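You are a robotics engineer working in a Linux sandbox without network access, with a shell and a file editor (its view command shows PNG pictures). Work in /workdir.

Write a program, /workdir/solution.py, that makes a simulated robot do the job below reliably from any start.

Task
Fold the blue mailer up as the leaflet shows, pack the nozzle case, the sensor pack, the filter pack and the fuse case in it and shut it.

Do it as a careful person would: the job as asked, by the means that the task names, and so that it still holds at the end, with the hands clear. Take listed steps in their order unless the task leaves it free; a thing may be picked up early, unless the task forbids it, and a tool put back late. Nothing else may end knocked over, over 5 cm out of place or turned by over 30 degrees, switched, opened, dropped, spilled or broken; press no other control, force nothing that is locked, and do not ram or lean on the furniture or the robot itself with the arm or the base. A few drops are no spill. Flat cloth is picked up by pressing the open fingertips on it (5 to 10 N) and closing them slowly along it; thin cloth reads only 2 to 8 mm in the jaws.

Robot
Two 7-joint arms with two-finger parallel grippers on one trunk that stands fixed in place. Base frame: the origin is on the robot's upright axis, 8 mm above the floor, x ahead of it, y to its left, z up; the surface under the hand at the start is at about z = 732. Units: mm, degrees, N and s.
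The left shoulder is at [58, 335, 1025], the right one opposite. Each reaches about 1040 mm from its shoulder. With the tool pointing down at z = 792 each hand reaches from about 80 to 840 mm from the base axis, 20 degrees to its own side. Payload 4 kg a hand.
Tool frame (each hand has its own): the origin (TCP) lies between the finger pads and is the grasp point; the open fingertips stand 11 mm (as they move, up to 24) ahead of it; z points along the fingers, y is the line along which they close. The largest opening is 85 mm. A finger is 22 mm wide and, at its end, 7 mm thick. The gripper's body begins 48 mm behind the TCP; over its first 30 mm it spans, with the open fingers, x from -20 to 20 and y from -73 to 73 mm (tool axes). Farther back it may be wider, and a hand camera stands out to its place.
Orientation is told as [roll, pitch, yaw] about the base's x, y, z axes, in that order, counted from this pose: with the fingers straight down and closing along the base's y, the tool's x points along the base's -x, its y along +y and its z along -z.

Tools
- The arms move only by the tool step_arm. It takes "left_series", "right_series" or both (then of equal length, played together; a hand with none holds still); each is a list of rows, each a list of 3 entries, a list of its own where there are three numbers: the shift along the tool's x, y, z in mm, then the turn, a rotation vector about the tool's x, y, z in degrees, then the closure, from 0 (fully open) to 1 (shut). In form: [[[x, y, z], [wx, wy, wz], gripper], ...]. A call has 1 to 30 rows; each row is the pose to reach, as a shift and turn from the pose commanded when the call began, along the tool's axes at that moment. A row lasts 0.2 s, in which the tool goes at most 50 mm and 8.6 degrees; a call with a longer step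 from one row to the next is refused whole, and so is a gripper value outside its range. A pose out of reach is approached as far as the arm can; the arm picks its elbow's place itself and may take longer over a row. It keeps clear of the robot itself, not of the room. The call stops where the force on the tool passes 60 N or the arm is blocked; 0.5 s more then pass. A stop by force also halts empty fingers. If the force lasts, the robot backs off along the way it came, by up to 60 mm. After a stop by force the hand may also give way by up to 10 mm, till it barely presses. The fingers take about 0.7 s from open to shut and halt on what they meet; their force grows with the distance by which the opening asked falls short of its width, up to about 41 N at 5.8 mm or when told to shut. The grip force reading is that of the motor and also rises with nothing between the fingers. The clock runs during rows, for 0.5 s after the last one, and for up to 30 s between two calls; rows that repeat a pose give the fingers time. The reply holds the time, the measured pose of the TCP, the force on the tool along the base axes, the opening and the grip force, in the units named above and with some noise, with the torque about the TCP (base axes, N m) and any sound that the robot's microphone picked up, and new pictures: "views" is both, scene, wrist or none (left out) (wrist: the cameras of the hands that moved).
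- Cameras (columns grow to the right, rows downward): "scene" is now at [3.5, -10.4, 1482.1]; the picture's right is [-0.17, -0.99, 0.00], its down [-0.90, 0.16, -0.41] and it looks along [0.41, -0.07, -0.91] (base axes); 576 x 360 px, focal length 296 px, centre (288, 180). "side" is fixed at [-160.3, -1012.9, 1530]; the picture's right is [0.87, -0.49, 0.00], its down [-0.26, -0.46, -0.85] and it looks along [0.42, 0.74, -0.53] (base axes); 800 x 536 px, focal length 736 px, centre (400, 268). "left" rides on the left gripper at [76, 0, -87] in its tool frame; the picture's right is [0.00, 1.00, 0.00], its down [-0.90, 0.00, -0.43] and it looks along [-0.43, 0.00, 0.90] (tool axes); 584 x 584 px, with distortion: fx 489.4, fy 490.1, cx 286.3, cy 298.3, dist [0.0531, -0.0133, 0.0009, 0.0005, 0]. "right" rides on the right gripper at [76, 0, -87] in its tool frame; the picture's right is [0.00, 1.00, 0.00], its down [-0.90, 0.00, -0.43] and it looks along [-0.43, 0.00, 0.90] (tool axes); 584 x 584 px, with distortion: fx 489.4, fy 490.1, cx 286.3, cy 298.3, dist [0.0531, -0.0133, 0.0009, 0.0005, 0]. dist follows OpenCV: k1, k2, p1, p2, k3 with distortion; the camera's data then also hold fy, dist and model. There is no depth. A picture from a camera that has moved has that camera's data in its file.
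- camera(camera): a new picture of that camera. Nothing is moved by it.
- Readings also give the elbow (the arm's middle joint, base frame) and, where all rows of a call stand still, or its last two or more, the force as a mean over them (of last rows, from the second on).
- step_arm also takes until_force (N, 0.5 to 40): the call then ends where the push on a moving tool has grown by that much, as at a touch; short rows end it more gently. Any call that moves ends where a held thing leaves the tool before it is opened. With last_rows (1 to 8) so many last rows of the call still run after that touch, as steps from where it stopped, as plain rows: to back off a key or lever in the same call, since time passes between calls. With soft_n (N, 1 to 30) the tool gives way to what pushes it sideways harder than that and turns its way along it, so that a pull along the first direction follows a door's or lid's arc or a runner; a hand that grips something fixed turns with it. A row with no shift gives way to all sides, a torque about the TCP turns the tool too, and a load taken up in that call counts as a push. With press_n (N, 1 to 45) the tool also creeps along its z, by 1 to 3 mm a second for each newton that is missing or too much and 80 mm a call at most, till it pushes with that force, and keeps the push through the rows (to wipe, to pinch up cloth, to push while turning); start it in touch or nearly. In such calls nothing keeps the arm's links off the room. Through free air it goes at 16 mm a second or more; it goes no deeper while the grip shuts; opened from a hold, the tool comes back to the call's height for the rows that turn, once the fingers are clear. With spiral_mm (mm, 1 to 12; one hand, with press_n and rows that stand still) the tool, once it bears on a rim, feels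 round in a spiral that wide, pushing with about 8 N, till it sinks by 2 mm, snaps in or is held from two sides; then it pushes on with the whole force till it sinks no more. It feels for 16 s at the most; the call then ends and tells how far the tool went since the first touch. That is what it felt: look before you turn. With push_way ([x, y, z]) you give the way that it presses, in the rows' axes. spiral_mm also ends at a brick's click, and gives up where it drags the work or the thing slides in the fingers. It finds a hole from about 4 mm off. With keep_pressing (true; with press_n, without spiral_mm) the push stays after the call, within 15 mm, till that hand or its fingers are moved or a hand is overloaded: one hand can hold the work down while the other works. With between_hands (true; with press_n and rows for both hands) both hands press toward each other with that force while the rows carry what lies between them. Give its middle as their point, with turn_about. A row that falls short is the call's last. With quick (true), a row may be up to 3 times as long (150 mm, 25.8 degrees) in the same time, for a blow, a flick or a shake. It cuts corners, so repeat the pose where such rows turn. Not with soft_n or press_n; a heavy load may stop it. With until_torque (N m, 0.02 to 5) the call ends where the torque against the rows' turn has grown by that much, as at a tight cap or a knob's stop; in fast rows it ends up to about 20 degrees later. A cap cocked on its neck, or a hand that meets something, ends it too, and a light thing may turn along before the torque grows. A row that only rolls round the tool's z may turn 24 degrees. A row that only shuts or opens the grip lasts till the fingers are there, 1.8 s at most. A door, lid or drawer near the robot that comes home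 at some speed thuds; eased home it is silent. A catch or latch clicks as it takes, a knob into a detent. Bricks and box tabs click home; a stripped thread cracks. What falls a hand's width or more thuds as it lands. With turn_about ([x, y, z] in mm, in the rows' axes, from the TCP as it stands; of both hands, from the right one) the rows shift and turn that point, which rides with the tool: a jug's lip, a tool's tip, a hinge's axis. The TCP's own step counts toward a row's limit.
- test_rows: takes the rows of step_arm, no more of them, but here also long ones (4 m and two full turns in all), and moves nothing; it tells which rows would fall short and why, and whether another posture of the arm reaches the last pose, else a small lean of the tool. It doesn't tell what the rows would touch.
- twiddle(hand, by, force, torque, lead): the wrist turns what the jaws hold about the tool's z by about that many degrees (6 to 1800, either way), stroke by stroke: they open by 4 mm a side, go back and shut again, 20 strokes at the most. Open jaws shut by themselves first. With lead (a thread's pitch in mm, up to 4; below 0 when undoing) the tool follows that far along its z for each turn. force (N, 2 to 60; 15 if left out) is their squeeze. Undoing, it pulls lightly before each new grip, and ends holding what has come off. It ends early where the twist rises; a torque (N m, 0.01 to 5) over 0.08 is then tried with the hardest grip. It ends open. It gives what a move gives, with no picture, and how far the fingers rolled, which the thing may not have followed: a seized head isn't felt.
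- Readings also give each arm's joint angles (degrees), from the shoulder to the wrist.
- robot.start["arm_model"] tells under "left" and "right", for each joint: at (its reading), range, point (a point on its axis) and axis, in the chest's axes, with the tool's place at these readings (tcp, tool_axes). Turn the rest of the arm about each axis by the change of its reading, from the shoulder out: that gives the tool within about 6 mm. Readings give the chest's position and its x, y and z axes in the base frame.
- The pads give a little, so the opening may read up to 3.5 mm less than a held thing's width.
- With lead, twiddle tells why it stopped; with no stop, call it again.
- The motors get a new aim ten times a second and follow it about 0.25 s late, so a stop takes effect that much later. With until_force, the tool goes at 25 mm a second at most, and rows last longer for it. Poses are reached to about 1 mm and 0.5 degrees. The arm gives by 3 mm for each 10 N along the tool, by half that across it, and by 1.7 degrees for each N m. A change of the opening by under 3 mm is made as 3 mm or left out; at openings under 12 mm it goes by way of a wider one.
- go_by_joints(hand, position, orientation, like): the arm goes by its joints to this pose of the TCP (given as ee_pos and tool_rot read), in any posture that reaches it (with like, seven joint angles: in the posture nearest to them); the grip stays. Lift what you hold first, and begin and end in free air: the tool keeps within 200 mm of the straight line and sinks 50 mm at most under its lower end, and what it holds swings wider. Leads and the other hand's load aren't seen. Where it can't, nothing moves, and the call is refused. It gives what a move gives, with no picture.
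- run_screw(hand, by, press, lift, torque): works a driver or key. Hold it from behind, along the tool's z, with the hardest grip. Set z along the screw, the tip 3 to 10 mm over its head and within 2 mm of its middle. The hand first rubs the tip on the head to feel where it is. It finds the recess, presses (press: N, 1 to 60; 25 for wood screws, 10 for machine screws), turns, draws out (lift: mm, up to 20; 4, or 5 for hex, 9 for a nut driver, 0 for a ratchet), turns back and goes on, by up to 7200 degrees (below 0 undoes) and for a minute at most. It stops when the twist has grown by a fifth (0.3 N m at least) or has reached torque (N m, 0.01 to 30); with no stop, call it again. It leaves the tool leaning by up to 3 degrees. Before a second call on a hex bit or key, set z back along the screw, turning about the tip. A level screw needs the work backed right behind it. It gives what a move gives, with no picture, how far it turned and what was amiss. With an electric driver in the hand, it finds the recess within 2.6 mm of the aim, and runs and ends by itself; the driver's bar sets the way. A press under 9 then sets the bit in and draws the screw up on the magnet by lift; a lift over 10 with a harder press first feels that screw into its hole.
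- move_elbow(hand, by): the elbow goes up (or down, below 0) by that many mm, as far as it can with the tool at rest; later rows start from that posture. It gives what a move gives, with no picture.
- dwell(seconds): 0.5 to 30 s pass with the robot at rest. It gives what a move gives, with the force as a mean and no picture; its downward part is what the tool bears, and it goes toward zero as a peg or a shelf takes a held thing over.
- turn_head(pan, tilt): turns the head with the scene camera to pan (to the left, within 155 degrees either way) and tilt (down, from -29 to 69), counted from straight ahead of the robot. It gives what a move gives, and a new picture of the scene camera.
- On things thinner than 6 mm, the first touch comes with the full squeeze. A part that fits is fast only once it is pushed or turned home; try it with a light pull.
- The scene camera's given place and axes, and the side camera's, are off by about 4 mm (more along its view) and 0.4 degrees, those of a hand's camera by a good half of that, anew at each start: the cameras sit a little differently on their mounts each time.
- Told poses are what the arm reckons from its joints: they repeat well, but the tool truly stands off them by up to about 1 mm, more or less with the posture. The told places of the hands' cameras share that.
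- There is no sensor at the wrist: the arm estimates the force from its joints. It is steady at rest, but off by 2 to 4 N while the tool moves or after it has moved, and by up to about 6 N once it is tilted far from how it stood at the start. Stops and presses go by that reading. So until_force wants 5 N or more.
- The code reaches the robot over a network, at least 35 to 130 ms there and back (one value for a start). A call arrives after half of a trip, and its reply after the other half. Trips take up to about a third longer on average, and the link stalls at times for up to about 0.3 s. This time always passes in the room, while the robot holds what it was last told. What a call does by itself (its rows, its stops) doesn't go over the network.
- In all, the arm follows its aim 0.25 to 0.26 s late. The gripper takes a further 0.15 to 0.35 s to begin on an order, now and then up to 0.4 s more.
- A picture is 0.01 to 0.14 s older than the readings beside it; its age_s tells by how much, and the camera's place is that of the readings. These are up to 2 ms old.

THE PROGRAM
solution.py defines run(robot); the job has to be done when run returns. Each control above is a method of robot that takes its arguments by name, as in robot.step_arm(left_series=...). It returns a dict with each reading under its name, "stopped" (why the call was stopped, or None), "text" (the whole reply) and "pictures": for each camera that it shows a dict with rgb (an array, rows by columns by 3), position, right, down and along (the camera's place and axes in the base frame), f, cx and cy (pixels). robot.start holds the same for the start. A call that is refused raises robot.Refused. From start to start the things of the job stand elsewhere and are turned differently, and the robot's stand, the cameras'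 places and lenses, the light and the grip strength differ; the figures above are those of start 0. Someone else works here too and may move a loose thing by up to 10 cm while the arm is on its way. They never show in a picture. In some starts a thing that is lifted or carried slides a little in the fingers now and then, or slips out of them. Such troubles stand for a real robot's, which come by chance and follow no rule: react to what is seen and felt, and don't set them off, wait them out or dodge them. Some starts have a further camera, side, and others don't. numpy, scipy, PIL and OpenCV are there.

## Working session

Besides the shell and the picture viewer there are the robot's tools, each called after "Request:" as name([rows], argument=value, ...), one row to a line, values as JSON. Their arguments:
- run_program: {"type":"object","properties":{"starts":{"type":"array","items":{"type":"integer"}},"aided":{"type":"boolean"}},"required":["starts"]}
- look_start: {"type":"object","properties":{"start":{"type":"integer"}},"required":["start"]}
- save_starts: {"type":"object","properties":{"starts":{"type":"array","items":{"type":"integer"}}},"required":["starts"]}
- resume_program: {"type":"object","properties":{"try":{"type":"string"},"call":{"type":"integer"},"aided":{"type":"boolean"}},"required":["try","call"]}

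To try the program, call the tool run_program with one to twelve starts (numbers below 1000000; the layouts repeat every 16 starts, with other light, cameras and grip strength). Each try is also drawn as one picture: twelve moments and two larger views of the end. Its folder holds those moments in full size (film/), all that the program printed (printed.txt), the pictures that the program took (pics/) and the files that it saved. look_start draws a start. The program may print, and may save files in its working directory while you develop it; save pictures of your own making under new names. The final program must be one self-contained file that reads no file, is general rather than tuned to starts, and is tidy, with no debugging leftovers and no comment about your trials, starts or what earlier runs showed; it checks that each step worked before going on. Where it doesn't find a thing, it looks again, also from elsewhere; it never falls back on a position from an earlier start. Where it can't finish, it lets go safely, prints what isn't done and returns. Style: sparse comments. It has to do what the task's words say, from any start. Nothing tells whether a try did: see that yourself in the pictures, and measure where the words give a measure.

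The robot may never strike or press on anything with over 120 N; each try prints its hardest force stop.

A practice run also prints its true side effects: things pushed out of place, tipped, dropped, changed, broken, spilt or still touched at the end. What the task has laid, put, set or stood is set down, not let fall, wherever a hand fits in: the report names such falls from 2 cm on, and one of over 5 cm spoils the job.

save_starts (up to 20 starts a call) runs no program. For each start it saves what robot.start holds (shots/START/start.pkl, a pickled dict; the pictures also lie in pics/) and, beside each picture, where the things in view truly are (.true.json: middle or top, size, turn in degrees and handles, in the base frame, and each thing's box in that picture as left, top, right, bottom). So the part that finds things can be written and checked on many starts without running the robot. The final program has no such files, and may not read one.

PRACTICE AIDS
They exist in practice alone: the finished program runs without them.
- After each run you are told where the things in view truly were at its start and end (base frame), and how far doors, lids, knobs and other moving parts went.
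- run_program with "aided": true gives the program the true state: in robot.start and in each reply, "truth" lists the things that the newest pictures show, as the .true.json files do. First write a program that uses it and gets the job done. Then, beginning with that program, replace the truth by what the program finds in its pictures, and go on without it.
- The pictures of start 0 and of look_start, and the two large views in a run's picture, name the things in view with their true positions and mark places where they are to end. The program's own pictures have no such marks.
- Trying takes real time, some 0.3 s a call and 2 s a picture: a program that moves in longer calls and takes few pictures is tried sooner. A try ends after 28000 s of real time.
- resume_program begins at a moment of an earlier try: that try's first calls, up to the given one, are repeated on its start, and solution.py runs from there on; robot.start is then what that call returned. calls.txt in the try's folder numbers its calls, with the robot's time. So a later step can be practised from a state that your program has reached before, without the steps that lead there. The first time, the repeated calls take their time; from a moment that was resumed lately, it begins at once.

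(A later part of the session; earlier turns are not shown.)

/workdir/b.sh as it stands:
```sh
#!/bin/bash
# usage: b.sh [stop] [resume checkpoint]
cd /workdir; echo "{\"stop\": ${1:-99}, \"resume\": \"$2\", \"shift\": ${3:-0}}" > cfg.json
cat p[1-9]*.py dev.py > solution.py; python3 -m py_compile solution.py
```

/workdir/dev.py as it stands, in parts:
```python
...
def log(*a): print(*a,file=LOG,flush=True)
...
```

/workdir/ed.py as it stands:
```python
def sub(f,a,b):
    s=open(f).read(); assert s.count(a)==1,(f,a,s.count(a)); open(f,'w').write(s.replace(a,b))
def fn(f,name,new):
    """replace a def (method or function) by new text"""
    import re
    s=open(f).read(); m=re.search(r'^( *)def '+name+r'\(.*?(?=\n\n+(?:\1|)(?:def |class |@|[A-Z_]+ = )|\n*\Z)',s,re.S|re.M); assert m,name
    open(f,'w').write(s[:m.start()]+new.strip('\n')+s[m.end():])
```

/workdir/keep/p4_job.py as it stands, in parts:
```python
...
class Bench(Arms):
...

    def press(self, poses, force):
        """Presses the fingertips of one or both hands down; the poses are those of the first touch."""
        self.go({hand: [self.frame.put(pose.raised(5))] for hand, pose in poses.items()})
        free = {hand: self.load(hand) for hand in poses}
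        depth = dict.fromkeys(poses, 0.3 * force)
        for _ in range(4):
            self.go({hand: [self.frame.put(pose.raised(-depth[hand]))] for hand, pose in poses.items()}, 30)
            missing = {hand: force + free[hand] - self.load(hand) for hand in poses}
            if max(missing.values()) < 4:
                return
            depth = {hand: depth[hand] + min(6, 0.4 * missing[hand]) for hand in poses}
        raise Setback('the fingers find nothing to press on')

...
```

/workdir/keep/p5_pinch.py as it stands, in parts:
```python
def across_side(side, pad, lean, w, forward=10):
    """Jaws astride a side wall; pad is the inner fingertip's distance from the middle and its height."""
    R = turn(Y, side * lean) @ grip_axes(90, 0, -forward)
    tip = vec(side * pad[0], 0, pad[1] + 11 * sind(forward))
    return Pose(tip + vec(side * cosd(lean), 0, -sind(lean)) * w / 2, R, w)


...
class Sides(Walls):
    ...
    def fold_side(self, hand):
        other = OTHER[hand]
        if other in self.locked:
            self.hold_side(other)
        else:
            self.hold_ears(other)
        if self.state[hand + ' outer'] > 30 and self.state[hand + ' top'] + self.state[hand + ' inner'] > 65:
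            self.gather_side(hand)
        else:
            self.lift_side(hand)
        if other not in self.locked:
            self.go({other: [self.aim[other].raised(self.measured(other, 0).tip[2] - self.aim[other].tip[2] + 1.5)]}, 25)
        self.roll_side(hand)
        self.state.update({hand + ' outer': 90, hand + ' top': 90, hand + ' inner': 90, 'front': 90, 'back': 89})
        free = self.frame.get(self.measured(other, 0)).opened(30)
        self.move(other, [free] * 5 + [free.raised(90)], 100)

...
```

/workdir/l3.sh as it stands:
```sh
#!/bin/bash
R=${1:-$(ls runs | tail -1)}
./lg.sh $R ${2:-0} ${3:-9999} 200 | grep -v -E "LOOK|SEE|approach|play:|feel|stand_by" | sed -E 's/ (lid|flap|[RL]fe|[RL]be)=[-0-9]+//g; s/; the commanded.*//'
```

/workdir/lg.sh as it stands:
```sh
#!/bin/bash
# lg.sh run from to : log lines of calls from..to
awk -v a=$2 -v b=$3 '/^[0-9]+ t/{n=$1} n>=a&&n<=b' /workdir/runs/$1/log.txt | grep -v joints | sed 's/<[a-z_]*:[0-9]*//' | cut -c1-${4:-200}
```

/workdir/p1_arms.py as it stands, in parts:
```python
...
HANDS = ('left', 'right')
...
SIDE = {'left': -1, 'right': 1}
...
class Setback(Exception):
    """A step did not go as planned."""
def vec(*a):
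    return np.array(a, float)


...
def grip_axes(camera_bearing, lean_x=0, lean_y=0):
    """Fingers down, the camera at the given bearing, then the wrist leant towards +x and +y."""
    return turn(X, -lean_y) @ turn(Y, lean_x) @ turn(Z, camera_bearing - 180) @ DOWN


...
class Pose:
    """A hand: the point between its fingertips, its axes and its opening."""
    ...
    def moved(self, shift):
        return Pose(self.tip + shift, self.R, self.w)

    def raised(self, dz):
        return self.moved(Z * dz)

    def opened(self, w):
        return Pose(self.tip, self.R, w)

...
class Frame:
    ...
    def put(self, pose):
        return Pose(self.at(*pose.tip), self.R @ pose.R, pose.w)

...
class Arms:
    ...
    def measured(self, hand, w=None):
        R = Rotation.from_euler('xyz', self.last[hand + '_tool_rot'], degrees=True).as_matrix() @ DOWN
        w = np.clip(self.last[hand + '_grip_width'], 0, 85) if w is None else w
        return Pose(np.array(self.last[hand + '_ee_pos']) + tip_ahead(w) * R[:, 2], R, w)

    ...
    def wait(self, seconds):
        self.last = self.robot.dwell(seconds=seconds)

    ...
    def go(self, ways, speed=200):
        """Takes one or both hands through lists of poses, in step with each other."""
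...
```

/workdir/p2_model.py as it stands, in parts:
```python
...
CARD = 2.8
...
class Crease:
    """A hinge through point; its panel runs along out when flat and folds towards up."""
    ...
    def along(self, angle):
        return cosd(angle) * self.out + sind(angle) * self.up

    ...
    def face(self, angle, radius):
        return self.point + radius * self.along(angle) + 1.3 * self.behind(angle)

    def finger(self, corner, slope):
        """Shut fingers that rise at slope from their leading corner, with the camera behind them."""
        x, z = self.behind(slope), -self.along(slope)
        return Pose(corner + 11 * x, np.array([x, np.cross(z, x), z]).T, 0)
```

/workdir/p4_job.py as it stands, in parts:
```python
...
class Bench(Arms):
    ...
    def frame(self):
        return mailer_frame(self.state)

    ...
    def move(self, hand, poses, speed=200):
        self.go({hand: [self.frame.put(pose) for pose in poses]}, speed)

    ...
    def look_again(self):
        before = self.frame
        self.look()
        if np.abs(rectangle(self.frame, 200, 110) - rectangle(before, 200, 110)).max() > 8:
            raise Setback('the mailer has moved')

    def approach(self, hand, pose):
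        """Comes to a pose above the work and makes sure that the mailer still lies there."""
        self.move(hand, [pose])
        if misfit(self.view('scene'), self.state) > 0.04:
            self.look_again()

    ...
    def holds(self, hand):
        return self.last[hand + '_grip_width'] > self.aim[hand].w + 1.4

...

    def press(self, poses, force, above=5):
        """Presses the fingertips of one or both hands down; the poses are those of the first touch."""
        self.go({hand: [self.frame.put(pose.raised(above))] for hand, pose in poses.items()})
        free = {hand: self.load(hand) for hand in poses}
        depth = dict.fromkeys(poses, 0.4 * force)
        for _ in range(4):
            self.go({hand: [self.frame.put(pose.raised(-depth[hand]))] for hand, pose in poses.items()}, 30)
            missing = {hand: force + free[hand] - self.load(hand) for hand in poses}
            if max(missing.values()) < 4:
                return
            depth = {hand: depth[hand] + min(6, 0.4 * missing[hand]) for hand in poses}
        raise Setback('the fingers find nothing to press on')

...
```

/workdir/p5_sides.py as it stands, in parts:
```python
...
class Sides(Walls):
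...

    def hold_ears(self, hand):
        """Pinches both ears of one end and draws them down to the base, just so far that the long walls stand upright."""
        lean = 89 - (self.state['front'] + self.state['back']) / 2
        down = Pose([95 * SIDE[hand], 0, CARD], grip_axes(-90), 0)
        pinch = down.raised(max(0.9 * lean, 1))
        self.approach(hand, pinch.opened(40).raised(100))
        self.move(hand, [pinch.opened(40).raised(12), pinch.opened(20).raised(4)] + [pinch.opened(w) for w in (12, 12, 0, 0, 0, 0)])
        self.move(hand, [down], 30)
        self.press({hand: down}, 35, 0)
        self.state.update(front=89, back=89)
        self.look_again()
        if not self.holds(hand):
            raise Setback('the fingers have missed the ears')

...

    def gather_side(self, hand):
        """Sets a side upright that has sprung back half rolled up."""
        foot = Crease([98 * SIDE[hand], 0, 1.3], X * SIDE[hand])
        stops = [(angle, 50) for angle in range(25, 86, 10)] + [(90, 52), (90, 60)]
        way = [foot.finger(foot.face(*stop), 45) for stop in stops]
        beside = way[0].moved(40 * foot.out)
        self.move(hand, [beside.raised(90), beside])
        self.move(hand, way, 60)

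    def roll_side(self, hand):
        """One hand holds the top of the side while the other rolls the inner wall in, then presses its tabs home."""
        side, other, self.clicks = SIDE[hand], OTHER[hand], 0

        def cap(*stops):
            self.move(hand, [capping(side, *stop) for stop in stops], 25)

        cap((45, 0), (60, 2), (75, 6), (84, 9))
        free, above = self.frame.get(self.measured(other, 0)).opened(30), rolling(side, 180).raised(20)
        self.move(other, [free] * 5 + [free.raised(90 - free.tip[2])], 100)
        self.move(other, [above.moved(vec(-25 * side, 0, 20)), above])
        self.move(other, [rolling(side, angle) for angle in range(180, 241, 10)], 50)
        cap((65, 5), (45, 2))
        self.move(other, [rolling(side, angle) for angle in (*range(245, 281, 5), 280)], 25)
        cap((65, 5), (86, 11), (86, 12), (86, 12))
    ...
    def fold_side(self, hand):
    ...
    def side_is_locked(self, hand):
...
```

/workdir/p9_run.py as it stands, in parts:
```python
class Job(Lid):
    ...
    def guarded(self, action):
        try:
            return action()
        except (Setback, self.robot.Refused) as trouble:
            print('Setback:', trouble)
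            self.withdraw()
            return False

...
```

```bash
cd /workdir && ./l3.sh | grep -v -E "lift_side:1[0-9]|press:2" | cut -c1-150
```

```text
== CHECKPOINT 5 call 188: lock the left side
192 t309 hold_ears:6 |r 95.7,0.5,13.5 w2.8 F-1,-2,1 M-0,-0 y0 back=77 front=75
193 t310 hold_ears:7 |r 92.9,0.3,11.8 w3.2 F-1,-5,18 M-0,-0 y0 back=78 front=77
195 t312 press:6 |r 94.0,0.1,2.3 w3.2 F1,-9,31 M-0,-0 y0 back=90 front=87
196 t313 press:6 |r 94.0,0.1,2.2 w3.2 F3,-11,41 M-0,-0 y0 back=90 front=87
197 t314 press:6 |r 94.0,0.1,2.1 w3.2 F5,-13,49 M-0,-0 y0 back=90 front=87
207 t329 lift_side:20 |l -165.4,0.8,55.2 w0.0 F-2,-1,0 M-0,-0 y0 Li=12 Lo=31 Lt=35
208 t331 lift_side:21 |l -110.1,0.4,78.1 w0.0 F-1,-2,1 M-0,-0 y0 Li=12 Lo=73 Lt=33
209 t332 lift_side:22 |l -96.6,0.4,64.4 w0.0 F0,-2,4 M-0,-0 y0 Li=10 Lo=90 Lt=33
210 t334 cap:1 |l -96.6,1.6,59.9 w0.0 F-4,-5,21 M-0,-0 y0 Li=6 Lo=90 Lt=86
211 t337 roll_side:9 |r 94.5,0.8,90.1 w30.0 F-2,0,-4 M-0,-0 y0 Li=6 Lo=90 Lt=87
212 t339 roll_side:10 |r -48.2,-4.8,85.1 w0.0 F1,-1,4 M-0,-0 y0 back=88 front=87 Li=6 Lo=90 Lt=87
213 t342 roll_side:11 |r -61.3,-4.8,21.2 w0.0 F2,1,5 M-0,-0 y0 back=88 front=87 Li=43 Lo=90 Lt=99
214 t343 cap:1 |l -98.9,2.5,58.6 w0.0 F-3,0,7 M-0,-0 y0 back=88 front=87 Li=43 Lo=90 Lt=99
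215 t346 roll_side:13 |r -87.3,-2.0,17.5 w0.0 F14,-1,6 M-5,1 y-1 back=84 front=86 Li=100 Lo=90 Lt=72
216 t348 cap:1 |l -103.3,4.3,61.0 w0.0 F-16,-4,31 M-5,1 y-1 back=84 front=86 Li=100 Lo=91 Lt=72
217 t350 roll_side:15 |r 40.5,-3.8,126.2 w0.0 F-2,1,2 M5,2 y-1 Li=95 Lo=89 Lt=76
218 t352 cap:1 |l -95.0,4.1,61.9 w0.0 F0,2,6 M5,1 y-1 Li=95 Lo=89 Lt=76
219 t353 roll_side:17 |l -95.3,1.4,118.1 w0.0 F-1,1,-2 M4,-0 y-1 Li=95 Lo=89 Lt=76
228 t377 hold_ears:6 |r 94.5,0.4,5.6 w3.2 F-1,-0,1 M-0,-1 y0 back=83 front=86
229 t378 hold_ears:7 |r 94.2,0.7,5.5 w3.2 F-1,-2,7 M-0,-1 y0 back=84 front=86
231 t379 press:6 |r 92.8,0.6,2.6 w3.2 F0,-6,29 M-0,-1 y0 back=87 front=89
232 t380 press:6 |r 92.8,0.6,2.5 w3.2 F3,-7,40 M-0,-1 y0 back=87 front=89
236 t383 gather_side:6 |l -192.5,-0.6,12.3 w0.0 F1,-2,-1 M-1,-0 y-0 back=87 front=89 Li=55 Lo=52 Lt=56
237 t387 gather_side:7 |l -108.4,0.9,52.4 w0.0 F-1,-2,0 M-1,-0 y-0 Li=55 Lo=88 Lt=56
238 t390 cap:1 |l -99.3,2.3,59.5 w0.0 F-9,-4,19 M-1,-0 y-0 Li=55 Lo=91 Lt=88
239 t392 roll_side:9 |r 92.4,0.0,90.3 w30.0 F-2,-0,-1 M1,1 y-0 Li=54 Lo=91 Lt=88
240 t394 roll_side:10 |r -48.9,-5.4,84.9 w0.0 F0,1,3 M1,1 y-0 back=87 front=88 Li=54 Lo=91 Lt=88
241 t396 roll_side:11 |r -62.9,-4.5,20.2 w0.0 F-1,-0,4 M1,1 y-0 back=87 front=88 Li=58 Lo=91 Lt=89
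242 t398 cap:1 |l -97.1,2.1,58.0 w0.0 F0,-1,3 M3,1 y-0 back=83 front=84 Li=69 Lo=89 Lt=80
243 t401 roll_side:13 |r -89.6,-3.6,15.7 w0.0 F11,0,3 M-2,2 y-1 back=83 front=84 Li=106 Lo=90 Lt=75
    >> 244 heard: click, click
244 t403 cap:1 |l -101.4,3.5,59.6 w0.0 F-13,-4,27 M-2,2 y-1 back=84 front=84 Li=96 Lo=90 Lt=84
245 t405 roll_side:15 |r 40.3,-4.5,125.4 w0.0 F-1,0,1 M1,2 y-1 Li=91 Lo=91 Lt=88
246 t407 cap:1 |l -95.4,2.8,60.0 w0.0 F-1,-0,2 M2,1 y-1 Li=86 Lo=90 Lt=94
247 t408 roll_side:17 |l -95.6,1.4,118.6 w0.0 F0,-0,-1 M2,1 y-1 Li=86 Lo=90 Lt=94
== CHECKPOINT 6 call 253: lock the right side
257 t432 hold_side:3 |l -94.9,1.2,33.9 w9.5 F-1,-3,19 M-0,0 y-0 back=88 front=88 Li=87 Lo=90 Lt=94
267 t446 lift_side:20 |r 165.1,-0.1,56.6 w0.0 F2,-1,1 M-1,1 y-0 Li=87 Lo=90 Lt=94 Ri=10 Ro=37 Rt=22
268 t448 lift_side:21 |r 110.8,-0.2,79.5 w0.0 F1,1,2 M-1,1 y-0 Li=87 Lo=90 Lt=94 Ri=8 Ro=79 Rt=19
269 t449 lift_side:22 |r 95.9,0.1,66.6 w0.0 F2,-0,7 M-1,1 y-0 Li=87 Lo=90 Lt=94 Ri=10 Ro=90 Rt=27
270 t451 cap:1 |r 95.3,0.9,59.7 w0.0 F4,-4,18 M-1,1 y-0 Li=87 Lo=90 Lt=94 Ri=5 Ro=90 Rt=84
271 t453 roll_side:9 |l -96.3,2.6,88.7 w30.5 F0,-1,-1 M-1,1 y-0 Li=87 Lo=90 Lt=92 Ri=5 Ro=90 Rt=85
272 t455 roll_side:10 |l 47.8,-4.2,82.5 w0.0 F-0,-2,-0 M-1,1 y-0 back=88 front=88 Lt=92 Ri=5 Ro=90 Rt=85
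273 t458 roll_side:11 |l 61.4,-4.0,19.4 w0.0 F-0,-1,2 M-1,1 y-0 back=88 front=88 Li=87 Ri=45 Ro=90 Rt=99
274 t459 cap:1 |r 97.0,0.3,59.7 w0.0 F2,-1,5 M-1,1 y1 back=88 front=88 Li=87 Ri=46 Ro=90 Rt=99
275 t462 roll_side:13 |l 87.2,-1.6,15.1 w0.0 F-12,-3,5 M6,2 y1 back=88 front=88 Li=87 Ri=95 Ro=90 Rt=74
276 t464 cap:1 |r 101.7,3.3,60.8 w0.0 F13,-3,26 M6,2 y1 back=88 front=88 Li=87 Ri=96 Ro=90 Rt=74
277 t466 roll_side:15 |l -40.2,-4.2,124.0 w0.0 F-0,-3,-0 M1,2 y1 Li=87 Lo=90 Lt=92 Ri=94 Ro=90 Rt=76
278 t468 cap:1 |r 95.4,0.7,61.5 w0.0 F-1,2,3 M-2,-1 y1 Li=87 Lt=92 Ri=53 Ro=88 Rt=76
279 t469 roll_side:17 |r 95.5,-0.1,120.0 w0.0 F-1,-1,-2 M-2,-1 y1 Li=87 Lo=90 Lt=92 Ri=52 Rt=57
288 t491 hold_side:3 |l -94.4,1.7,33.4 w9.5 F-2,-5,15 M-0,1 y0 back=88 front=88 Li=88 Lo=90 Lt=93
292 t494 gather_side:6 |r 191.8,-0.2,13.5 w0.0 F-1,-0,4 M-1,-0 y0 back=88 Li=88 Lo=90 Lt=93 Ri=52 Ro=52 Rt=57
293 t497 gather_side:7 |r 107.7,-0.4,53.7 w0.0 F1,-0,0 M-1,-0 y0 Li=88 Lo=90 Lt=93 Ri=52 Ro=87 Rt=57
294 t499 cap:1 |r 97.1,1.0,59.7 w0.0 F6,-2,16 M-1,-0 y0 Li=88 Lo=90 Lt=93 Ri=52 Ro=90 Rt=87
295 t501 roll_side:9 |l -95.0,2.0,88.9 w30.5 F1,1,-1 M-1,-0 y0 Li=88 Lo=90 Lt=92 Ri=52 Ro=90 Rt=87
296 t504 roll_side:10 |l 47.8,-4.7,82.9 w0.0 F1,-1,-1 M-1,1 y0 back=88 front=88 Lt=92 Ri=52 Ro=90 Rt=87
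297 t506 roll_side:11 |l 61.5,-4.5,18.4 w0.0 F0,-1,0 M-1,1 y0 back=88 front=88 Li=88 Ri=58 Ro=90 Rt=88
298 t507 cap:1 |r 97.1,0.7,60.1 w0.0 F2,-0,6 M-3,0 y0 back=88 front=88 Li=88 Ri=66 Ro=88 Rt=82
299 t510 roll_side:13 |l 89.3,-2.2,13.6 w0.0 F-7,-1,2 M3,1 y1 back=88 front=88 Li=88 Ri=108 Ro=90 Rt=69
300 t512 cap:1 |r 100.5,2.4,61.4 w0.0 F10,-4,27 M3,1 y1 back=88 front=88 Li=88 Ri=109 Ro=90 Rt=69
301 t514 roll_side:15 |l -41.2,-3.9,124.0 w0.0 F1,-1,-1 M-5,1 y1 Li=88 Lt=92 Ri=107 Ro=90 Rt=70
302 t516 cap:1 |r 94.4,1.7,62.2 w0.0 F-4,2,2 M-4,-1 y1 Li=88 Lt=92 Ri=108 Ro=90 Rt=70
303 t517 roll_side:17 |r 95.6,0.0,120.6 w0.0 F-0,1,-1 M-4,-1 y1 Li=88 Lo=90 Lt=92 Ri=108 Ro=90 Rt=70
312 t540 hold_side:3 |l -94.7,2.0,33.6 w9.5 F-2,-2,18 M-0,-0 y0 back=88 front=88 Li=89 Lo=90 Lt=92
316 t543 gather_side:6 |r 191.5,-0.2,13.2 w0.0 F-1,2,6 M-0,-0 y1 back=88 front=88 Li=89 Lo=90 Lt=92 Ro=90 Rt=70
317 t546 gather_side:7 |r 106.5,0.3,53.8 w0.0 F-2,-0,0 M-0,-0 y1 Li=89 Lo=90 Lt=92 Ri=107 Ro=90 Rt=70
318 t548 cap:1 |r 97.8,0.7,61.3 w0.0 F9,-5,18 M-0,-0 y1 Li=89 Lo=90 Lt=92 Ri=107 Ro=90 Rt=70
319 t550 roll_side:9 |l -95.0,2.7,89.1 w30.5 F-0,1,-1 M-5,2 y1 Li=89 Lo=90 Lt=90 Ri=106 Ro=90 Rt=71
320 t552 roll_side:10 |l 47.6,-4.0,82.7 w0.0 F-1,-2,-1 M-5,2 y1 back=88 front=88 Lt=90 Ri=106 Ro=90 Rt=71
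321 t555 roll_side:11 |l 62.2,-3.5,18.0 w0.0 F1,-2,-0 M-5,2 y1 back=88 front=88 Li=89 Ri=106 Ro=90 Rt=71
322 t556 cap:1 |r 96.4,-0.2,59.0 w0.0 F-3,1,3 M-5,2 y1 back=88 front=88 Li=89 Ri=106 Ro=90 Rt=70
323 t559 roll_side:13 |l 89.9,-2.5,12.6 w0.0 F-7,-1,0 M2,3 y1 back=88 front=88 Li=89 Ri=107 Ro=90 Rt=73
    >> 324 heard: click, click
324 t561 cap:1 |r 100.4,2.1,59.8 w0.0 F11,-5,24 M2,3 y1 back=89 front=89 Li=89 Ri=95 Ro=90 Rt=86
325 t564 roll_side:15 |l -40.1,-3.0,123.6 w0.0 F-0,-2,-1 M-1,4 y1 Li=89 Lt=90 Ri=94 Ro=90 Rt=87
326 t565 cap:1 |r 96.1,1.0,60.2 w0.0 F-2,-1,-1 M-2,3 y1 Li=89 Lt=90 Ri=88 Ro=90 Rt=91
327 t566 roll_side:17 |r 95.9,0.1,120.4 w0.0 F-2,1,-1 M-2,3 y1 Li=89 Lo=90 Lt=90 Ri=88 Ro=90 Rt=91
  HOME right 15,19,46,100,-21,72,-43 -> -46,14,-28,104,7,64,15
== CHECKPOINT 7 call 336: bend the left wing
!! tries 5:2@253 6:3@336
```

```bash
cd /workdir && ./lg.sh 071_start0 215 219 260; sed -n '/^216/,/^219/p' runs/071_start0/calls.txt | cut -c1-250
```

```text
215 t346 roll_side:13 |r -87.3,-2.0,17.5 w0.0 F14,-1,6 M-5,1 y-1 back=84 front=86 Lbe=92 Lfe=93 Li=100 Lo=90 Lt=72 lid=-32 Rfe=92
216 t348 cap:1 |l -103.3,4.3,61.0 w0.0 F-16,-4,31 M-5,1 y-1 back=84 front=86 Lbe=92 Lfe=93 Li=100 Lo=91 Lt=72 lid=-32 Rfe=92
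217 t350 roll_side:15 |r 40.5,-3.8,126.2 w0.0 F-2,1,2 M5,2 y-1 Lbe=89 Lfe=89 Li=95 Lo=89 Lt=76 lid=-32 Rbe=90 Rfe=92
218 t352 cap:1 |l -95.0,4.1,61.9 w0.0 F0,2,6 M5,1 y-1 Lbe=89 Lfe=89 Li=95 Lo=89 Lt=76 lid=-32 Rbe=90 Rfe=92
219 t353 roll_side:17 |l -95.3,1.4,118.1 w0.0 F-1,1,-2 M4,-0 y-1 Lbe=89 Lfe=89 Li=95 Lo=89 Lt=76 lid=-32 Rbe=90 Rfe=92
216 347.9 s step_arm
217 350.4 s step_arm
218 352.2 s step_arm
219 353.1 s step_arm
```

```bash
cd /workdir && cp p5_sides.py keep/p5_twohand.py && cp keep/p5_pinch.py p5_sides.py
python3 - <<'E'
from ed import *
f='p5_sides.py'
fn(f,'hold_ears','''
    def hold_ears(self, hand):
        """Pinches both ears of one end and draws them down, just so far that the long walls stand upright."""
        down = Pose([95 * SIDE[hand], 0, CARD], grip_axes(-90), 0)
        pinch = down.raised(max(0.9 * (88.5 - (self.state['front'] + self.state['back']) / 2), 1))
        self.approach(hand, pinch.opened(40).raised(100))
        self.move(hand, [pinch.opened(40).raised(12), pinch.opened(20).raised(4)] + [pinch.opened(12)] * 2 + [pinch] * 4)
        self.move(hand, [down.raised(-14)], 30)
        self.state.update(front=88, back=88)
        self.look_again()
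        if not self.holds(hand):
            raise Setback('the fingers have missed the ears')
''')
sub('p4_job.py','def press(self, poses, force, above=5):','def press(self, poses, force):')
sub('p4_job.py','self.frame.put(pose.raised(above))] for','self.frame.put(pose.raised(5))] for')
fn(f,'gather_side','''
    def gather_side(self, hand):
        """Presses the top crease of a side that has sprung back half rolled up, and gets the jaws astride it."""
        side = SIDE[hand]
        foot, top = Crease([98 * side, 0, 1.3], X * side), Crease([96.5 * side, 0, 59], X * side)

        def astride(angle):
            lean, w = np.interp(angle, [45, 80], [35, 8]), np.interp(angle, [45, 80], [40, 55])
            pad = foot.face(angle, 50) - w * foot.along(-lean)
            return across_side(side, (pad[0] * side, pad[2]), lean, w)

        up = [foot.finger(foot.face(angle, radius), 45) for angle, radius in ((25, 50), (45, 50), (65, 50), (90, 52), (90, 60))]
        over = [top.finger(top.face(slope + 90, 12), slope).raised(-depth)
                for slope, depth in ((45, 0), (60, 2), (75, 6), (100, 11))]
        beside = up[0].moved(40 * foot.out)
        self.move(hand, [beside.raised(90), beside])
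        self.move(hand, up, 60)
        self.move(hand, over, 30)
        self.wait(3)
        self.move(hand, over[::-1] + up[:0:-1], 100)
        self.move(hand, [astride(35).moved(vec(20 * side, 0, 70))] * 2 + [astride(35)])
        self.move(hand, [astride(angle) for angle in range(44, 81, 9)], 60)
''')
sub(f,'''        if other not in self.locked:
            self.go({other: [self.aim[other].raised(self.measured(other, 0).tip[2] - self.aim[other].tip[2] + 1.5)]}, 25)
''','')
sub(f,"if self.state[hand + ' outer'] > 30 and self.state[hand + ' top'] + self.state[hand + ' inner'] > 65:","if self.state[hand + ' outer'] > 30 and self.state[hand + ' top'] + self.state[hand + ' inner'] > 75:")
E
./b.sh 7 runs/063_start0/cp5.pkl; cat > exp.py <<'E'
s.aim={h:s.measured(h,85) for h in HANDS}; s.robot.n=224
log(s.side_is_locked('left'))
s.guarded(lambda: s.fold_side('left'))
if s.side_is_locked('left'):
    s.guarded(lambda: s.fold_side('right')); log(s.side_is_locked('right'))
E
```

```text
(no output)
```

Request:
resume_program(try="063_start0", call=224, aided=true)

```text
start 0: the program ran to its end; ended at 484 s after 67 calls; force stops 0; side effects: none; picture: runs/072_start0/film.png
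truly, at the start (base frame, mm): blue mailer middle [467.0, 47.0, 733.0], turned 112.0 degrees; nozzle case middle [592.0, 216.0, 740.0], turned -11.0 degrees; blue mailer inside top [463.0, 45.0, 735.0], turned 112.0 degrees; sensor pack middle [393.0, 386.0, 740.0], turned 128.0 degrees; filter pack middle [273.0, -236.0, 740.0], turned 61.0 degrees; fuse case middle [281.0, -355.0, 740.0], turned 57.0 degrees; blue mailer left inner wall middle [540.0, -129.0, 733.0], turned to 0.0 degrees (shut 90.0, open 0.0); blue mailer right front ear middle [499.0, 190.0, 733.0], turned to -0.0 degrees (shut 90.0, open 0.0); blue mailer left wall top middle [528.0, -100.0, 733.0], turned to 0.0 degrees (shut 90.0, open 0.0); blue mailer left outer wall middle [515.0, -70.0, 733.0], turned to -0.0 degrees (shut 90.0, open 0.0); blue mailer left back ear middle [435.0, -96.0, 733.0], turned to 0.0 degrees (shut 90.0, open 0.0); blue mailer right inner wall middle [394.0, 223.0, 733.0], turned to 0.0 degrees (shut 90.0, open 0.0); blue mailer right wall top middle [406.0, 194.0, 733.0], turned to 0.0 degrees (shut 90.0, open 0.0); blue mailer right outer wall middle [418.0, 164.0, 733.0], turned to -0.0 degrees (shut 90.0, open 0.0); blue mailer left front ear middle [590.0, -32.0, 733.0], turned to -0.0 degrees (shut 90.0, open 0.0); blue mailer left lid wing middle [352.0, -117.0, 733.0], turned to 0.0 degrees (shut 90.0, open 0.0)
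truly, at the end (base frame, mm): blue mailer middle [446.0, 2.0, 733.0], turned -91.0 degrees; nozzle case middle [628.0, 282.0, 740.0], turned -11.0 degrees; blue mailer inside top [450.0, 2.0, 735.0], turned -91.0 degrees; sensor pack middle [393.0, 386.0, 740.0], turned 128.0 degrees; filter pack middle [273.0, -236.0, 740.0], turned 61.0 degrees; fuse case middle [281.0, -355.0, 740.0], turned 57.0 degrees; blue mailer right lid wing middle [533.0, -107.0, 837.0], turned to 0.1 degrees (shut 90.0, open 0.0); blue mailer left lid wing middle [536.0, 108.0, 837.0], turned to 0.1 degrees (shut 90.0, open 0.0); blue mailer right wall top middle [445.0, -93.0, 790.0], turned to 92.9 degrees (shut 90.0, open 0.0); blue mailer left wall top middle [448.0, 97.0, 790.0], turned to 91.7 degrees (shut 90.0, open 0.0); blue mailer right outer wall middle [445.0, -97.0, 762.0], turned to 89.5 degrees (shut 90.0, open 0.0); blue mailer left outer wall middle [448.0, 100.0, 762.0], turned to 89.5 degrees (shut 90.0, open 0.0); blue mailer right inner wall middle [445.0, -90.0, 762.0], turned to 86.4 degrees (shut 90.0, open 0.0); blue mailer left inner wall middle [448.0, 93.0, 762.0], turned to 87.6 degrees (shut 90.0, open 0.0); blue mailer right front ear middle [413.0, -93.0, 761.0], turned to 89.5 degrees (shut 90.0, open 0.0); blue mailer left front ear middle [416.0, 97.0, 761.0], turned to 89.5 degrees (shut 90.0, open 0.0)
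truly, parts that move: blue mailer left inner wall turns from 90 (shut) to 0 (open) degrees: 0 at the start, 0 to 109.8 on the way, 87.6 at the end; blue mailer right front ear turns from 90 (shut) to 0 (open) degrees: -0 at the start, -0 to 92.8 on the way, 89.5 at the end; blue mailer left wall top turns from 90 (shut) to 0 (open) degrees: 0 at the start, 0 to 97.4 on the way, 91.7 at the end; blue mailer left outer wall turns from 90 (shut) to 0 (open) degrees: -0 at the start, -0 to 90.5 on the way, 89.5 at the end; blue mailer left back ear turns from 90 (shut) to 0 (open) degrees: 0 at the start, 0 to 93.8 on the way, 89.5 at the end; blue mailer right inner wall turns from 90 (shut) to 0 (open) degrees: 0 at the start, 0 to 102.8 on the way, 86.4 at the end; blue mailer right wall top turns from 90 (shut) to 0 (open) degrees: 0 at the start, 0 to 99.1 on the way, 92.9 at the end; blue mailer right outer wall turns from 90 (shut) to 0 (open) degrees: -0 at the start, -0 to 90.5 on the way, 89.5 at the end
```

```bash
cd /workdir && ./l3.sh | grep -v -E "lift_side:(1[0-9]|2[0-3])|press:2" | cut -c1-150; grep LOOK runs/$(ls runs | tail -1)/log.txt | head -1 | cut -c1-300
```

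```text
False
232 t377 hold_ears:5 |r 95.2,-1.1,5.8 w2.8 F-1,0,-1 M-0,-0 y-0 back=84 front=84 Li=62 Ro=1
233 t379 hold_ears:6 |r 93.1,-0.7,2.3 w3.2 F-1,-5,27 M-0,1 y-0 back=87 front=88 Ro=1
237 t382 gather_side:14 |l -191.7,-1.9,13.4 w0.0 F-0,-1,-1 M-0,0 y-0 back=87 front=88 Li=62 Lo=50 Lt=41 Ro=1
238 t385 gather_side:15 |l -107.5,-0.4,53.8 w0.0 F-1,-2,1 M-0,0 y-0 Li=62 Lo=88 Lt=41 Ro=1
239 t388 gather_side:16 |l -97.6,0.6,60.0 w0.0 F-7,-3,21 M-0,0 y-0 Li=62 Lo=90 Lt=97 Ro=1
240 t392 wait |l -97.5,0.7,59.9 w0.0 F-7,-2,21 |r 93.4,-1.5,2.1 w3.2 F-1,-3,28 M-0,0 y-0 Li=61 Lo=90 Lt=97 Ro=1
241 t395 gather_side:18 |l -142.6,-0.8,26.9 w0.0 F1,-1,0 M-0,0 y-0 Li=61 Lo=52 Lt=56
242 t399 gather_side:19 |l -124.8,-0.1,46.1 w41.2 F-2,-2,12 M-0,0 y-0 Li=59 Lo=52 Lt=61
243 t401 gather_side:20 |l -81.5,-0.7,54.7 w55.2 F1,-1,-0 M-0,0 y-0 Li=60 Lo=80 Lt=56
244 t402 roll_side:3 |l -78.7,-0.0,38.6 w46.5 F-2,-1,1 M-0,0 y-0 Li=65 Lo=86 Lt=60
245 t404 roll_side:4 |l -91.2,-0.1,17.7 w32.0 F-0,-1,1 M-0,0 y-0 Li=85 Lo=88 Lt=77
246 t406 wait |l -91.2,-0.1,17.7 w32.0 F-0,-0,0 |r 94.1,-1.2,2.3 w3.2 F1,-3,27 M-0,0 y-0 Li=85 Lo=88 Lt=77
247 t409 roll_side:7 |l -97.5,-0.3,17.4 w14.5 F-1,2,1 M-0,0 y-0 Li=110 Lo=90 Lt=70
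    >> 248 heard: click, click
248 t411 roll_side:10 |l -97.4,0.1,13.3 w14.8 F-2,-2,14 M-0,0 y-0 Li=100 Lo=90 Lt=80
249 t414 roll_side:12 |l -93.7,-0.0,78.6 w0.0 F-0,-0,-1 M-0,0 y-0 Li=99 Lo=90 Lt=80
251 t417 press:6 |l -91.8,-0.8,59.6 w0.0 F-2,-5,18 M-0,0 y-0 Li=91 Lo=90 Lt=89
252 t417 press:6 |l -91.8,-0.7,59.1 w0.0 F-3,-7,24 M-0,0 y-0 Li=86 Lo=90 Lt=94
253 t419 roll_side:14 |l -93.3,-0.3,121.6 w0.0 F-0,0,-1 M-0,0 y-0 back=87 front=88 Li=87 Lt=93
254 t421 fold_side:13 |r 94.4,-2.0,92.0 w30.0 F-1,1,-0 M-3,-0 y-0 Li=87 Lo=90 Lt=93
262 t438 hold_side:3 |l -94.5,0.8,36.0 w9.5 F-1,-2,18 M0,0 y-0 back=88 front=88 Li=88 Lo=90 Lt=93
273 t454 lift_side:24 |r 110.9,-1.5,79.5 w0.0 F1,2,4 M-1,0 y-0 Li=88 Lo=90 Lt=93 Ri=13 Ro=69 Rt=38
274 t456 lift_side:25 |r 73.9,-1.4,70.0 w0.0 F-1,1,3 M-1,0 y-0 Li=88 Lo=90 Lt=93 Ri=16 Ro=90 Rt=60
275 t459 lift_side:26 |r 62.6,-1.5,68.7 w0.0 F-4,2,-0 M-1,0 y-0 Li=88 Lo=90 Lt=93 Ri=15 Ro=90 Rt=67
276 t462 lift_side:27 |r 83.7,-1.2,59.0 w59.2 F1,1,4 M-1,0 y-0 Li=88 Lo=90 Lt=93 Ri=15 Ro=90 Rt=75
277 t463 roll_side:3 |r 78.0,-1.4,39.5 w46.0 F-3,1,2 M-1,0 y-0 Li=88 Lo=90 Lt=93 Ri=18 Ro=90 Rt=99
278 t464 roll_side:4 |r 89.5,-1.9,18.4 w32.8 F-5,-0,3 M-1,0 y-0 Li=88 Lo=90 Lt=93 Ri=59 Ro=90 Rt=99
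279 t467 wait |l -95.6,1.2,33.7 w9.5 F-2,-0,13 |r 89.7,-1.9,18.5 w32.8 F-5,-1,2 M-1,0 y-0 Li=88 Lo=90 Lt=93 Ri=59 Ro=90 Rt=99
280 t470 roll_side:7 |r 98.0,-1.0,18.8 w15.2 F-6,1,4 M-0,1 y1 Li=88 Lo=90 Lt=93 Ri=103 Ro=90 Rt=78
    >> 281 heard: click, click
281 t472 roll_side:10 |r 98.1,-0.2,13.2 w15.2 F-1,-2,15 M-0,1 y1 Li=88 Lo=90 Lt=93 Ri=100 Ro=90 Rt=80
282 t475 roll_side:12 |r 92.6,-1.5,79.3 w0.0 F-0,-0,0 M1,-1 y-0 Li=88 Lo=90 Lt=93 Ri=99 Ro=90 Rt=80
284 t477 press:6 |r 91.9,-0.7,59.2 w0.0 F1,-4,20 M1,-1 y-0 Li=88 Lo=90 Lt=93 Ri=86 Ro=90 Rt=94
285 t478 press:6 |r 91.8,-0.6,59.2 w0.0 F3,-4,27 M1,-1 y-0 Li=88 Lo=90 Lt=93 Ri=86 Ro=90 Rt=94
286 t479 roll_side:14 |r 92.6,-1.1,121.3 w0.0 F-2,1,-1 M1,-1 y-0 back=89 front=89 Li=88 Lo=90 Lt=93 Rt=93
287 t481 fold_side:13 |l -94.6,-0.1,123.7 w30.5 F0,0,0 M1,-1 y-0 Li=88 Lo=90 Lt=92 Ri=86 Ro=90 Rt=93
True
  LOOK 228 444.4,-0.5,731.7 -90.8 err 0.5,-0.4,-0.1 -0.2 mis 0.002,0.019,0.008 front=86/75 back=83/77 lid=-30/-33 Lo=50/50 Lt=52/41 Li=60/62 Lfe=91/91 Lbe=91/91 Rfe=91/89 Rbe=90/90 0.5s
```

```bash
cd /workdir && rm -f exp.py && ./b.sh && python3 lint.py | grep -v "unused local" | head -30
```

```text
unused globals set()
undefined self. set()
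unused attrs set()
long 21 lines 1508
```

Request:
run_program(starts=[0,1,2,4,5,6,7,8,9,10,11,14], aided=true)

```text
start 0: the program ran to its end; ended at 745 s after 497 calls; force stops 0; side effects: none; picture: runs/073_start0/film.png
truly, at the start (base frame, mm): blue mailer middle [467.0, 47.0, 733.0], turned 112.0 degrees; nozzle case middle [592.0, 216.0, 740.0], turned -11.0 degrees; blue mailer inside top [463.0, 45.0, 735.0], turned 112.0 degrees; sensor pack middle [393.0, 386.0, 740.0], turned 128.0 degrees; filter pack middle [273.0, -236.0, 740.0], turned 61.0 degrees; fuse case middle [281.0, -355.0, 740.0], turned 57.0 degrees; blue mailer left inner wall middle [540.0, -129.0, 733.0], turned to 0.0 degrees (shut 90.0, open 0.0); blue mailer right front ear middle [499.0, 190.0, 733.0], turned to -0.0 degrees (shut 90.0, open 0.0); blue mailer left wall top middle [528.0, -100.0, 733.0], turned to 0.0 degrees (shut 90.0, open 0.0); blue mailer left outer wall middle [515.0, -70.0, 733.0], turned to -0.0 degrees (shut 90.0, open 0.0); blue mailer left back ear middle [435.0, -96.0, 733.0], turned to 0.0 degrees (shut 90.0, open 0.0); blue mailer right inner wall middle [394.0, 223.0, 733.0], turned to 0.0 degrees (shut 90.0, open 0.0); blue mailer right wall top middle [406.0, 194.0, 733.0], turned to 0.0 degrees (shut 90.0, open 0.0); blue mailer right outer wall middle [418.0, 164.0, 733.0], turned to -0.0 degrees (shut 90.0, open 0.0); blue mailer left front ear middle [590.0, -32.0, 733.0], turned to -0.0 degrees (shut 90.0, open 0.0); blue mailer left lid wing middle [352.0, -117.0, 733.0], turned to 0.0 degrees (shut 90.0, open 0.0)
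truly, at the end (base frame, mm): blue mailer middle [443.0, -3.0, 733.0], turned -93.0 degrees; nozzle case middle [450.0, 55.0, 743.0], turned 178.0 degrees; blue mailer inside top [447.0, -3.0, 735.0], turned -93.0 degrees; sensor pack middle [443.0, -65.0, 743.0], turned -3.0 degrees; filter pack middle [470.0, -8.0, 743.0], turned -93.0 degrees; fuse case middle [426.0, -6.0, 743.0], turned -93.0 degrees; blue mailer left wall top middle [448.0, 92.0, 790.0], turned to 94.3 degrees (shut 90.0, open 0.0); blue mailer right wall top middle [439.0, -98.0, 790.0], turned to 92.8 degrees (shut 90.0, open 0.0); blue mailer left lid wing middle [448.0, 85.0, 767.0], turned to 87.7 degrees (shut 90.0, open 0.0); blue mailer right lid wing middle [440.0, -90.0, 767.0], turned to 88.9 degrees (shut 90.0, open 0.0); blue mailer left outer wall middle [448.0, 96.0, 762.0], turned to 89.6 degrees (shut 90.0, open 0.0); blue mailer right outer wall middle [439.0, -101.0, 762.0], turned to 89.5 degrees (shut 90.0, open 0.0); blue mailer left front ear middle [416.0, 94.0, 761.0], turned to 89.5 degrees (shut 90.0, open 0.0); blue mailer left inner wall middle [448.0, 89.0, 762.0], turned to 86.1 degrees (shut 90.0, open 0.0); blue mailer right inner wall middle [439.0, -94.0, 762.0], turned to 86.5 degrees (shut 90.0, open 0.0); blue mailer right front ear middle [407.0, -96.0, 761.0], turned to 89.5 degrees (shut 90.0, open 0.0)
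truly, parts that move: blue mailer left inner wall turns from 90 (shut) to 0 (open) degrees: 0 at the start, 0 to 102.8 on the way, 86.1 at the end; blue mailer right front ear turns from 90 (shut) to 0 (open) degrees: -0 at the start, -20.4 to 163.3 on the way, 89.5 at the end; blue mailer left wall top turns from 90 (shut) to 0 (open) degrees: 0 at the start, 0 to 98.5 on the way, 94.3 at the end; blue mailer left outer wall turns from 90 (shut) to 0 (open) degrees: -0 at the start, -0 to 90.5 on the way, 89.6 at the end; blue mailer left back ear turns from 90 (shut) to 0 (open) degrees: 0 at the start, -64.8 to 160.2 on the way, 89.5 at the end; blue mailer right inner wall turns from 90 (shut) to 0 (open) degrees: 0 at the start, 0 to 103 on the way, 86.5 at the end; blue mailer right wall top turns from 90 (shut) to 0 (open) degrees: 0 at the start, 0 to 99.1 on the way, 92.8 at the end; blue mailer right outer wall turns from 90 (shut) to 0 (open) degrees: -0 at the start, -0 to 90.5 on the way, 89.5 at the end
tries 0:1@33 1:1@106 2:1@130 3:1@161 4:1@183 5:1@219 6:1@252 7:1@269 8:1@286 9:2@321 10:1@350 11:1@386 12:1@425 13:1@464 14:1@497

start 1: the program ran to its end; ended at 754 s after 527 calls; force stops 0; side effects: none; picture: runs/073_start1/film.png
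truly, at the start (base frame, mm): blue mailer middle [376.0, -106.0, 743.0], turned -56.0 degrees; nozzle case middle [346.0, 289.0, 749.0], turned -134.0 degrees; blue mailer inside top [380.0, -104.0, 744.0], turned -56.0 degrees; sensor pack middle [596.0, 182.0, 750.0], turned -180.0 degrees; filter pack middle [285.0, -460.0, 749.0], turned 57.0 degrees; fuse case middle [288.0, -335.0, 749.0], turned 86.0 degrees; blue mailer right inner wall middle [483.0, -264.0, 743.0], turned to 0.0 degrees (shut 90.0, open 0.0); blue mailer tuck flap middle [582.0, 33.0, 743.0], turned to -0.0 degrees (shut 90.0, open 0.0); blue mailer right wall top middle [465.0, -238.0, 743.0], turned to 0.0 degrees (shut 90.0, open 0.0); blue mailer left lid wing middle [457.0, 78.0, 743.0], turned to 0.0 degrees (shut 90.0, open 0.0); blue mailer lid middle [516.0, -12.0, 743.0], turned to -0.0 degrees (shut 90.0, open 0.0); blue mailer right outer wall middle [447.0, -211.0, 743.0], turned to -0.0 degrees (shut 90.0, open 0.0); blue mailer right front ear middle [374.0, -252.0, 743.0], turned to -0.0 degrees (shut 90.0, open 0.0); blue mailer left back ear middle [379.0, 40.0, 743.0], turned to 0.0 degrees (shut 90.0, open 0.0); blue mailer right back ear middle [513.0, -158.0, 743.0], turned to 0.0 degrees (shut 90.0, open 0.0); blue mailer back wall middle [447.0, -58.0, 743.0], turned to -0.0 degrees (shut 90.0, open 0.0)
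truly, at the end (base frame, mm): blue mailer middle [425.0, 14.0, 743.0], turned -87.0 degrees; nozzle case middle [429.0, 72.0, 752.0], turned -177.0 degrees; blue mailer inside top [429.0, 14.0, 744.0], turned -87.0 degrees; sensor pack middle [424.0, -53.0, 753.0], turned -1.0 degrees; filter pack middle [451.0, 9.0, 752.0], turned -87.0 degrees; fuse case middle [407.0, 8.0, 752.0], turned -87.0 degrees; blue mailer right wall top middle [429.0, -81.0, 800.0], turned to 94.2 degrees (shut 90.0, open 0.0); blue mailer left wall top middle [420.0, 109.0, 800.0], turned to 91.7 degrees (shut 90.0, open 0.0); blue mailer right lid wing middle [429.0, -74.0, 777.0], turned to 88.5 degrees (shut 90.0, open 0.0); blue mailer right outer wall middle [429.0, -84.0, 772.0], turned to 89.6 degrees (shut 90.0, open 0.0); blue mailer left lid wing middle [421.0, 101.0, 777.0], turned to 88.9 degrees (shut 90.0, open 0.0); blue mailer left outer wall middle [420.0, 112.0, 772.0], turned to 89.5 degrees (shut 90.0, open 0.0); blue mailer right inner wall middle [429.0, -78.0, 771.0], turned to 85.4 degrees (shut 90.0, open 0.0); blue mailer left inner wall middle [421.0, 105.0, 772.0], turned to 87.6 degrees (shut 90.0, open 0.0); blue mailer left front ear middle [389.0, 107.0, 770.0], turned to 89.5 degrees (shut 90.0, open 0.0); blue mailer left back ear middle [452.0, 110.0, 770.0], turned to 89.5 degrees (shut 90.0, open 0.0)
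truly, parts that move: blue mailer right inner wall turns from 90 (shut) to 0 (open) degrees: 0 at the start, 0 to 104.1 on the way, 85.4 at the end; blue mailer tuck flap turns from 90 (shut) to 0 (open) degrees: -0 at the start, -0 to 124.1 on the way, 88.1 at the end; blue mailer right wall top turns from 90 (shut) to 0 (open) degrees: 0 at the start, 0 to 98.9 on the way, 94.2 at the end; blue mailer left lid wing turns from 90 (shut) to 0 (open) degrees: 0 at the start, 0 to 157.9 on the way, 88.9 at the end; blue mailer lid turns from 90 (shut) to 0 (open) degrees: -0 at the start, -69.5 to 91.5 on the way, 91.5 at the end; blue mailer right outer wall turns from 90 (shut) to 0 (open) degrees: -0 at the start, -0 to 90.5 on the way, 89.6 at the end; blue mailer right front ear turns from 90 (shut) to 0 (open) degrees: -0 at the start, -22.9 to 160.3 on the way, 89.5 at the end; blue mailer left back ear turns from 90 (shut) to 0 (open) degrees: 0 at the start, -66.4 to 159.3 on the way, 89.5 at the end
Setback: the flap has missed the inside of the front wall
Setback: the mailer has moved
tries 0:1@33 1:1@114 2:1@138 3:1@169 4:1@191 5:1@227 6:1@260 7:1@277 8:1@294 9:1@312 10:1@340 11:1@377 12:1@416 13:1@455 14:2@527

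start 2: the program ran to its end; ended at 738 s after 473 calls; force stops 0; side effects: none; picture: runs/073_start2/film.png
truly, at the start (base frame, mm): blue mailer middle [360.0, 19.0, 739.0], turned -87.0 degrees; nozzle case middle [252.0, 238.0, 746.0], turned 107.0 degrees; blue mailer inside top [364.0, 19.0, 741.0], turned -87.0 degrees; sensor pack middle [412.0, 265.0, 746.0], turned -176.0 degrees; filter pack middle [374.0, -448.0, 746.0], turned 138.0 degrees; fuse case middle [668.0, -231.0, 746.0], turned -166.0 degrees; blue mailer right back ear middle [450.0, -96.0, 739.0], turned to 0.0 degrees (shut 90.0, open 0.0); blue mailer right lid wing middle [535.0, -79.0, 739.0], turned to 0.0 degrees (shut 90.0, open 0.0); blue mailer right inner wall middle [371.0, -171.0, 739.0], turned to 0.0 degrees (shut 90.0, open 0.0); blue mailer right wall top middle [369.0, -140.0, 739.0], turned to 0.0 degrees (shut 90.0, open 0.0); blue mailer right outer wall middle [367.0, -108.0, 739.0], turned to -0.0 degrees (shut 90.0, open 0.0); blue mailer left back ear middle [437.0, 143.0, 739.0], turned to 0.0 degrees (shut 90.0, open 0.0); blue mailer left wall top middle [351.0, 177.0, 739.0], turned to 0.0 degrees (shut 90.0, open 0.0); blue mailer left outer wall middle [353.0, 146.0, 739.0], turned to -0.0 degrees (shut 90.0, open 0.0); blue mailer left inner wall middle [349.0, 209.0, 739.0], turned to 0.0 degrees (shut 90.0, open 0.0); blue mailer left lid wing middle [523.0, 136.0, 739.0], turned to 0.0 degrees (shut 90.0, open 0.0)
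truly, at the end (base frame, mm): blue mailer middle [444.0, 4.0, 739.0], turned -92.0 degrees; nozzle case middle [449.0, 62.0, 749.0], turned -2.0 degrees; blue mailer inside top [448.0, 4.0, 741.0], turned -92.0 degrees; sensor pack middle [443.0, -59.0, 749.0], turned -4.0 degrees; filter pack middle [470.0, -2.0, 749.0], turned -92.0 degrees; fuse case middle [426.0, 0.0, 749.0], turned -93.0 degrees; blue mailer right wall top middle [440.0, -91.0, 796.0], turned to 92.7 degrees (shut 90.0, open 0.0); blue mailer left wall top middle [448.0, 99.0, 796.0], turned to 94.8 degrees (shut 90.0, open 0.0); blue mailer left lid wing middle [448.0, 92.0, 773.0], turned to 87.7 degrees (shut 90.0, open 0.0); blue mailer right lid wing middle [441.0, -83.0, 773.0], turned to 89.4 degrees (shut 90.0, open 0.0); blue mailer right outer wall middle [440.0, -94.0, 768.0], turned to 89.5 degrees (shut 90.0, open 0.0); blue mailer left outer wall middle [448.0, 103.0, 768.0], turned to 89.6 degrees (shut 90.0, open 0.0); blue mailer left front ear middle [416.0, 101.0, 767.0], turned to 89.5 degrees (shut 90.0, open 0.0); blue mailer right inner wall middle [440.0, -87.0, 768.0], turned to 86.6 degrees (shut 90.0, open 0.0); blue mailer left inner wall middle [447.0, 96.0, 768.0], turned to 85.6 degrees (shut 90.0, open 0.0); blue mailer right front ear middle [408.0, -90.0, 767.0], turned to 89.5 degrees (shut 90.0, open 0.0)
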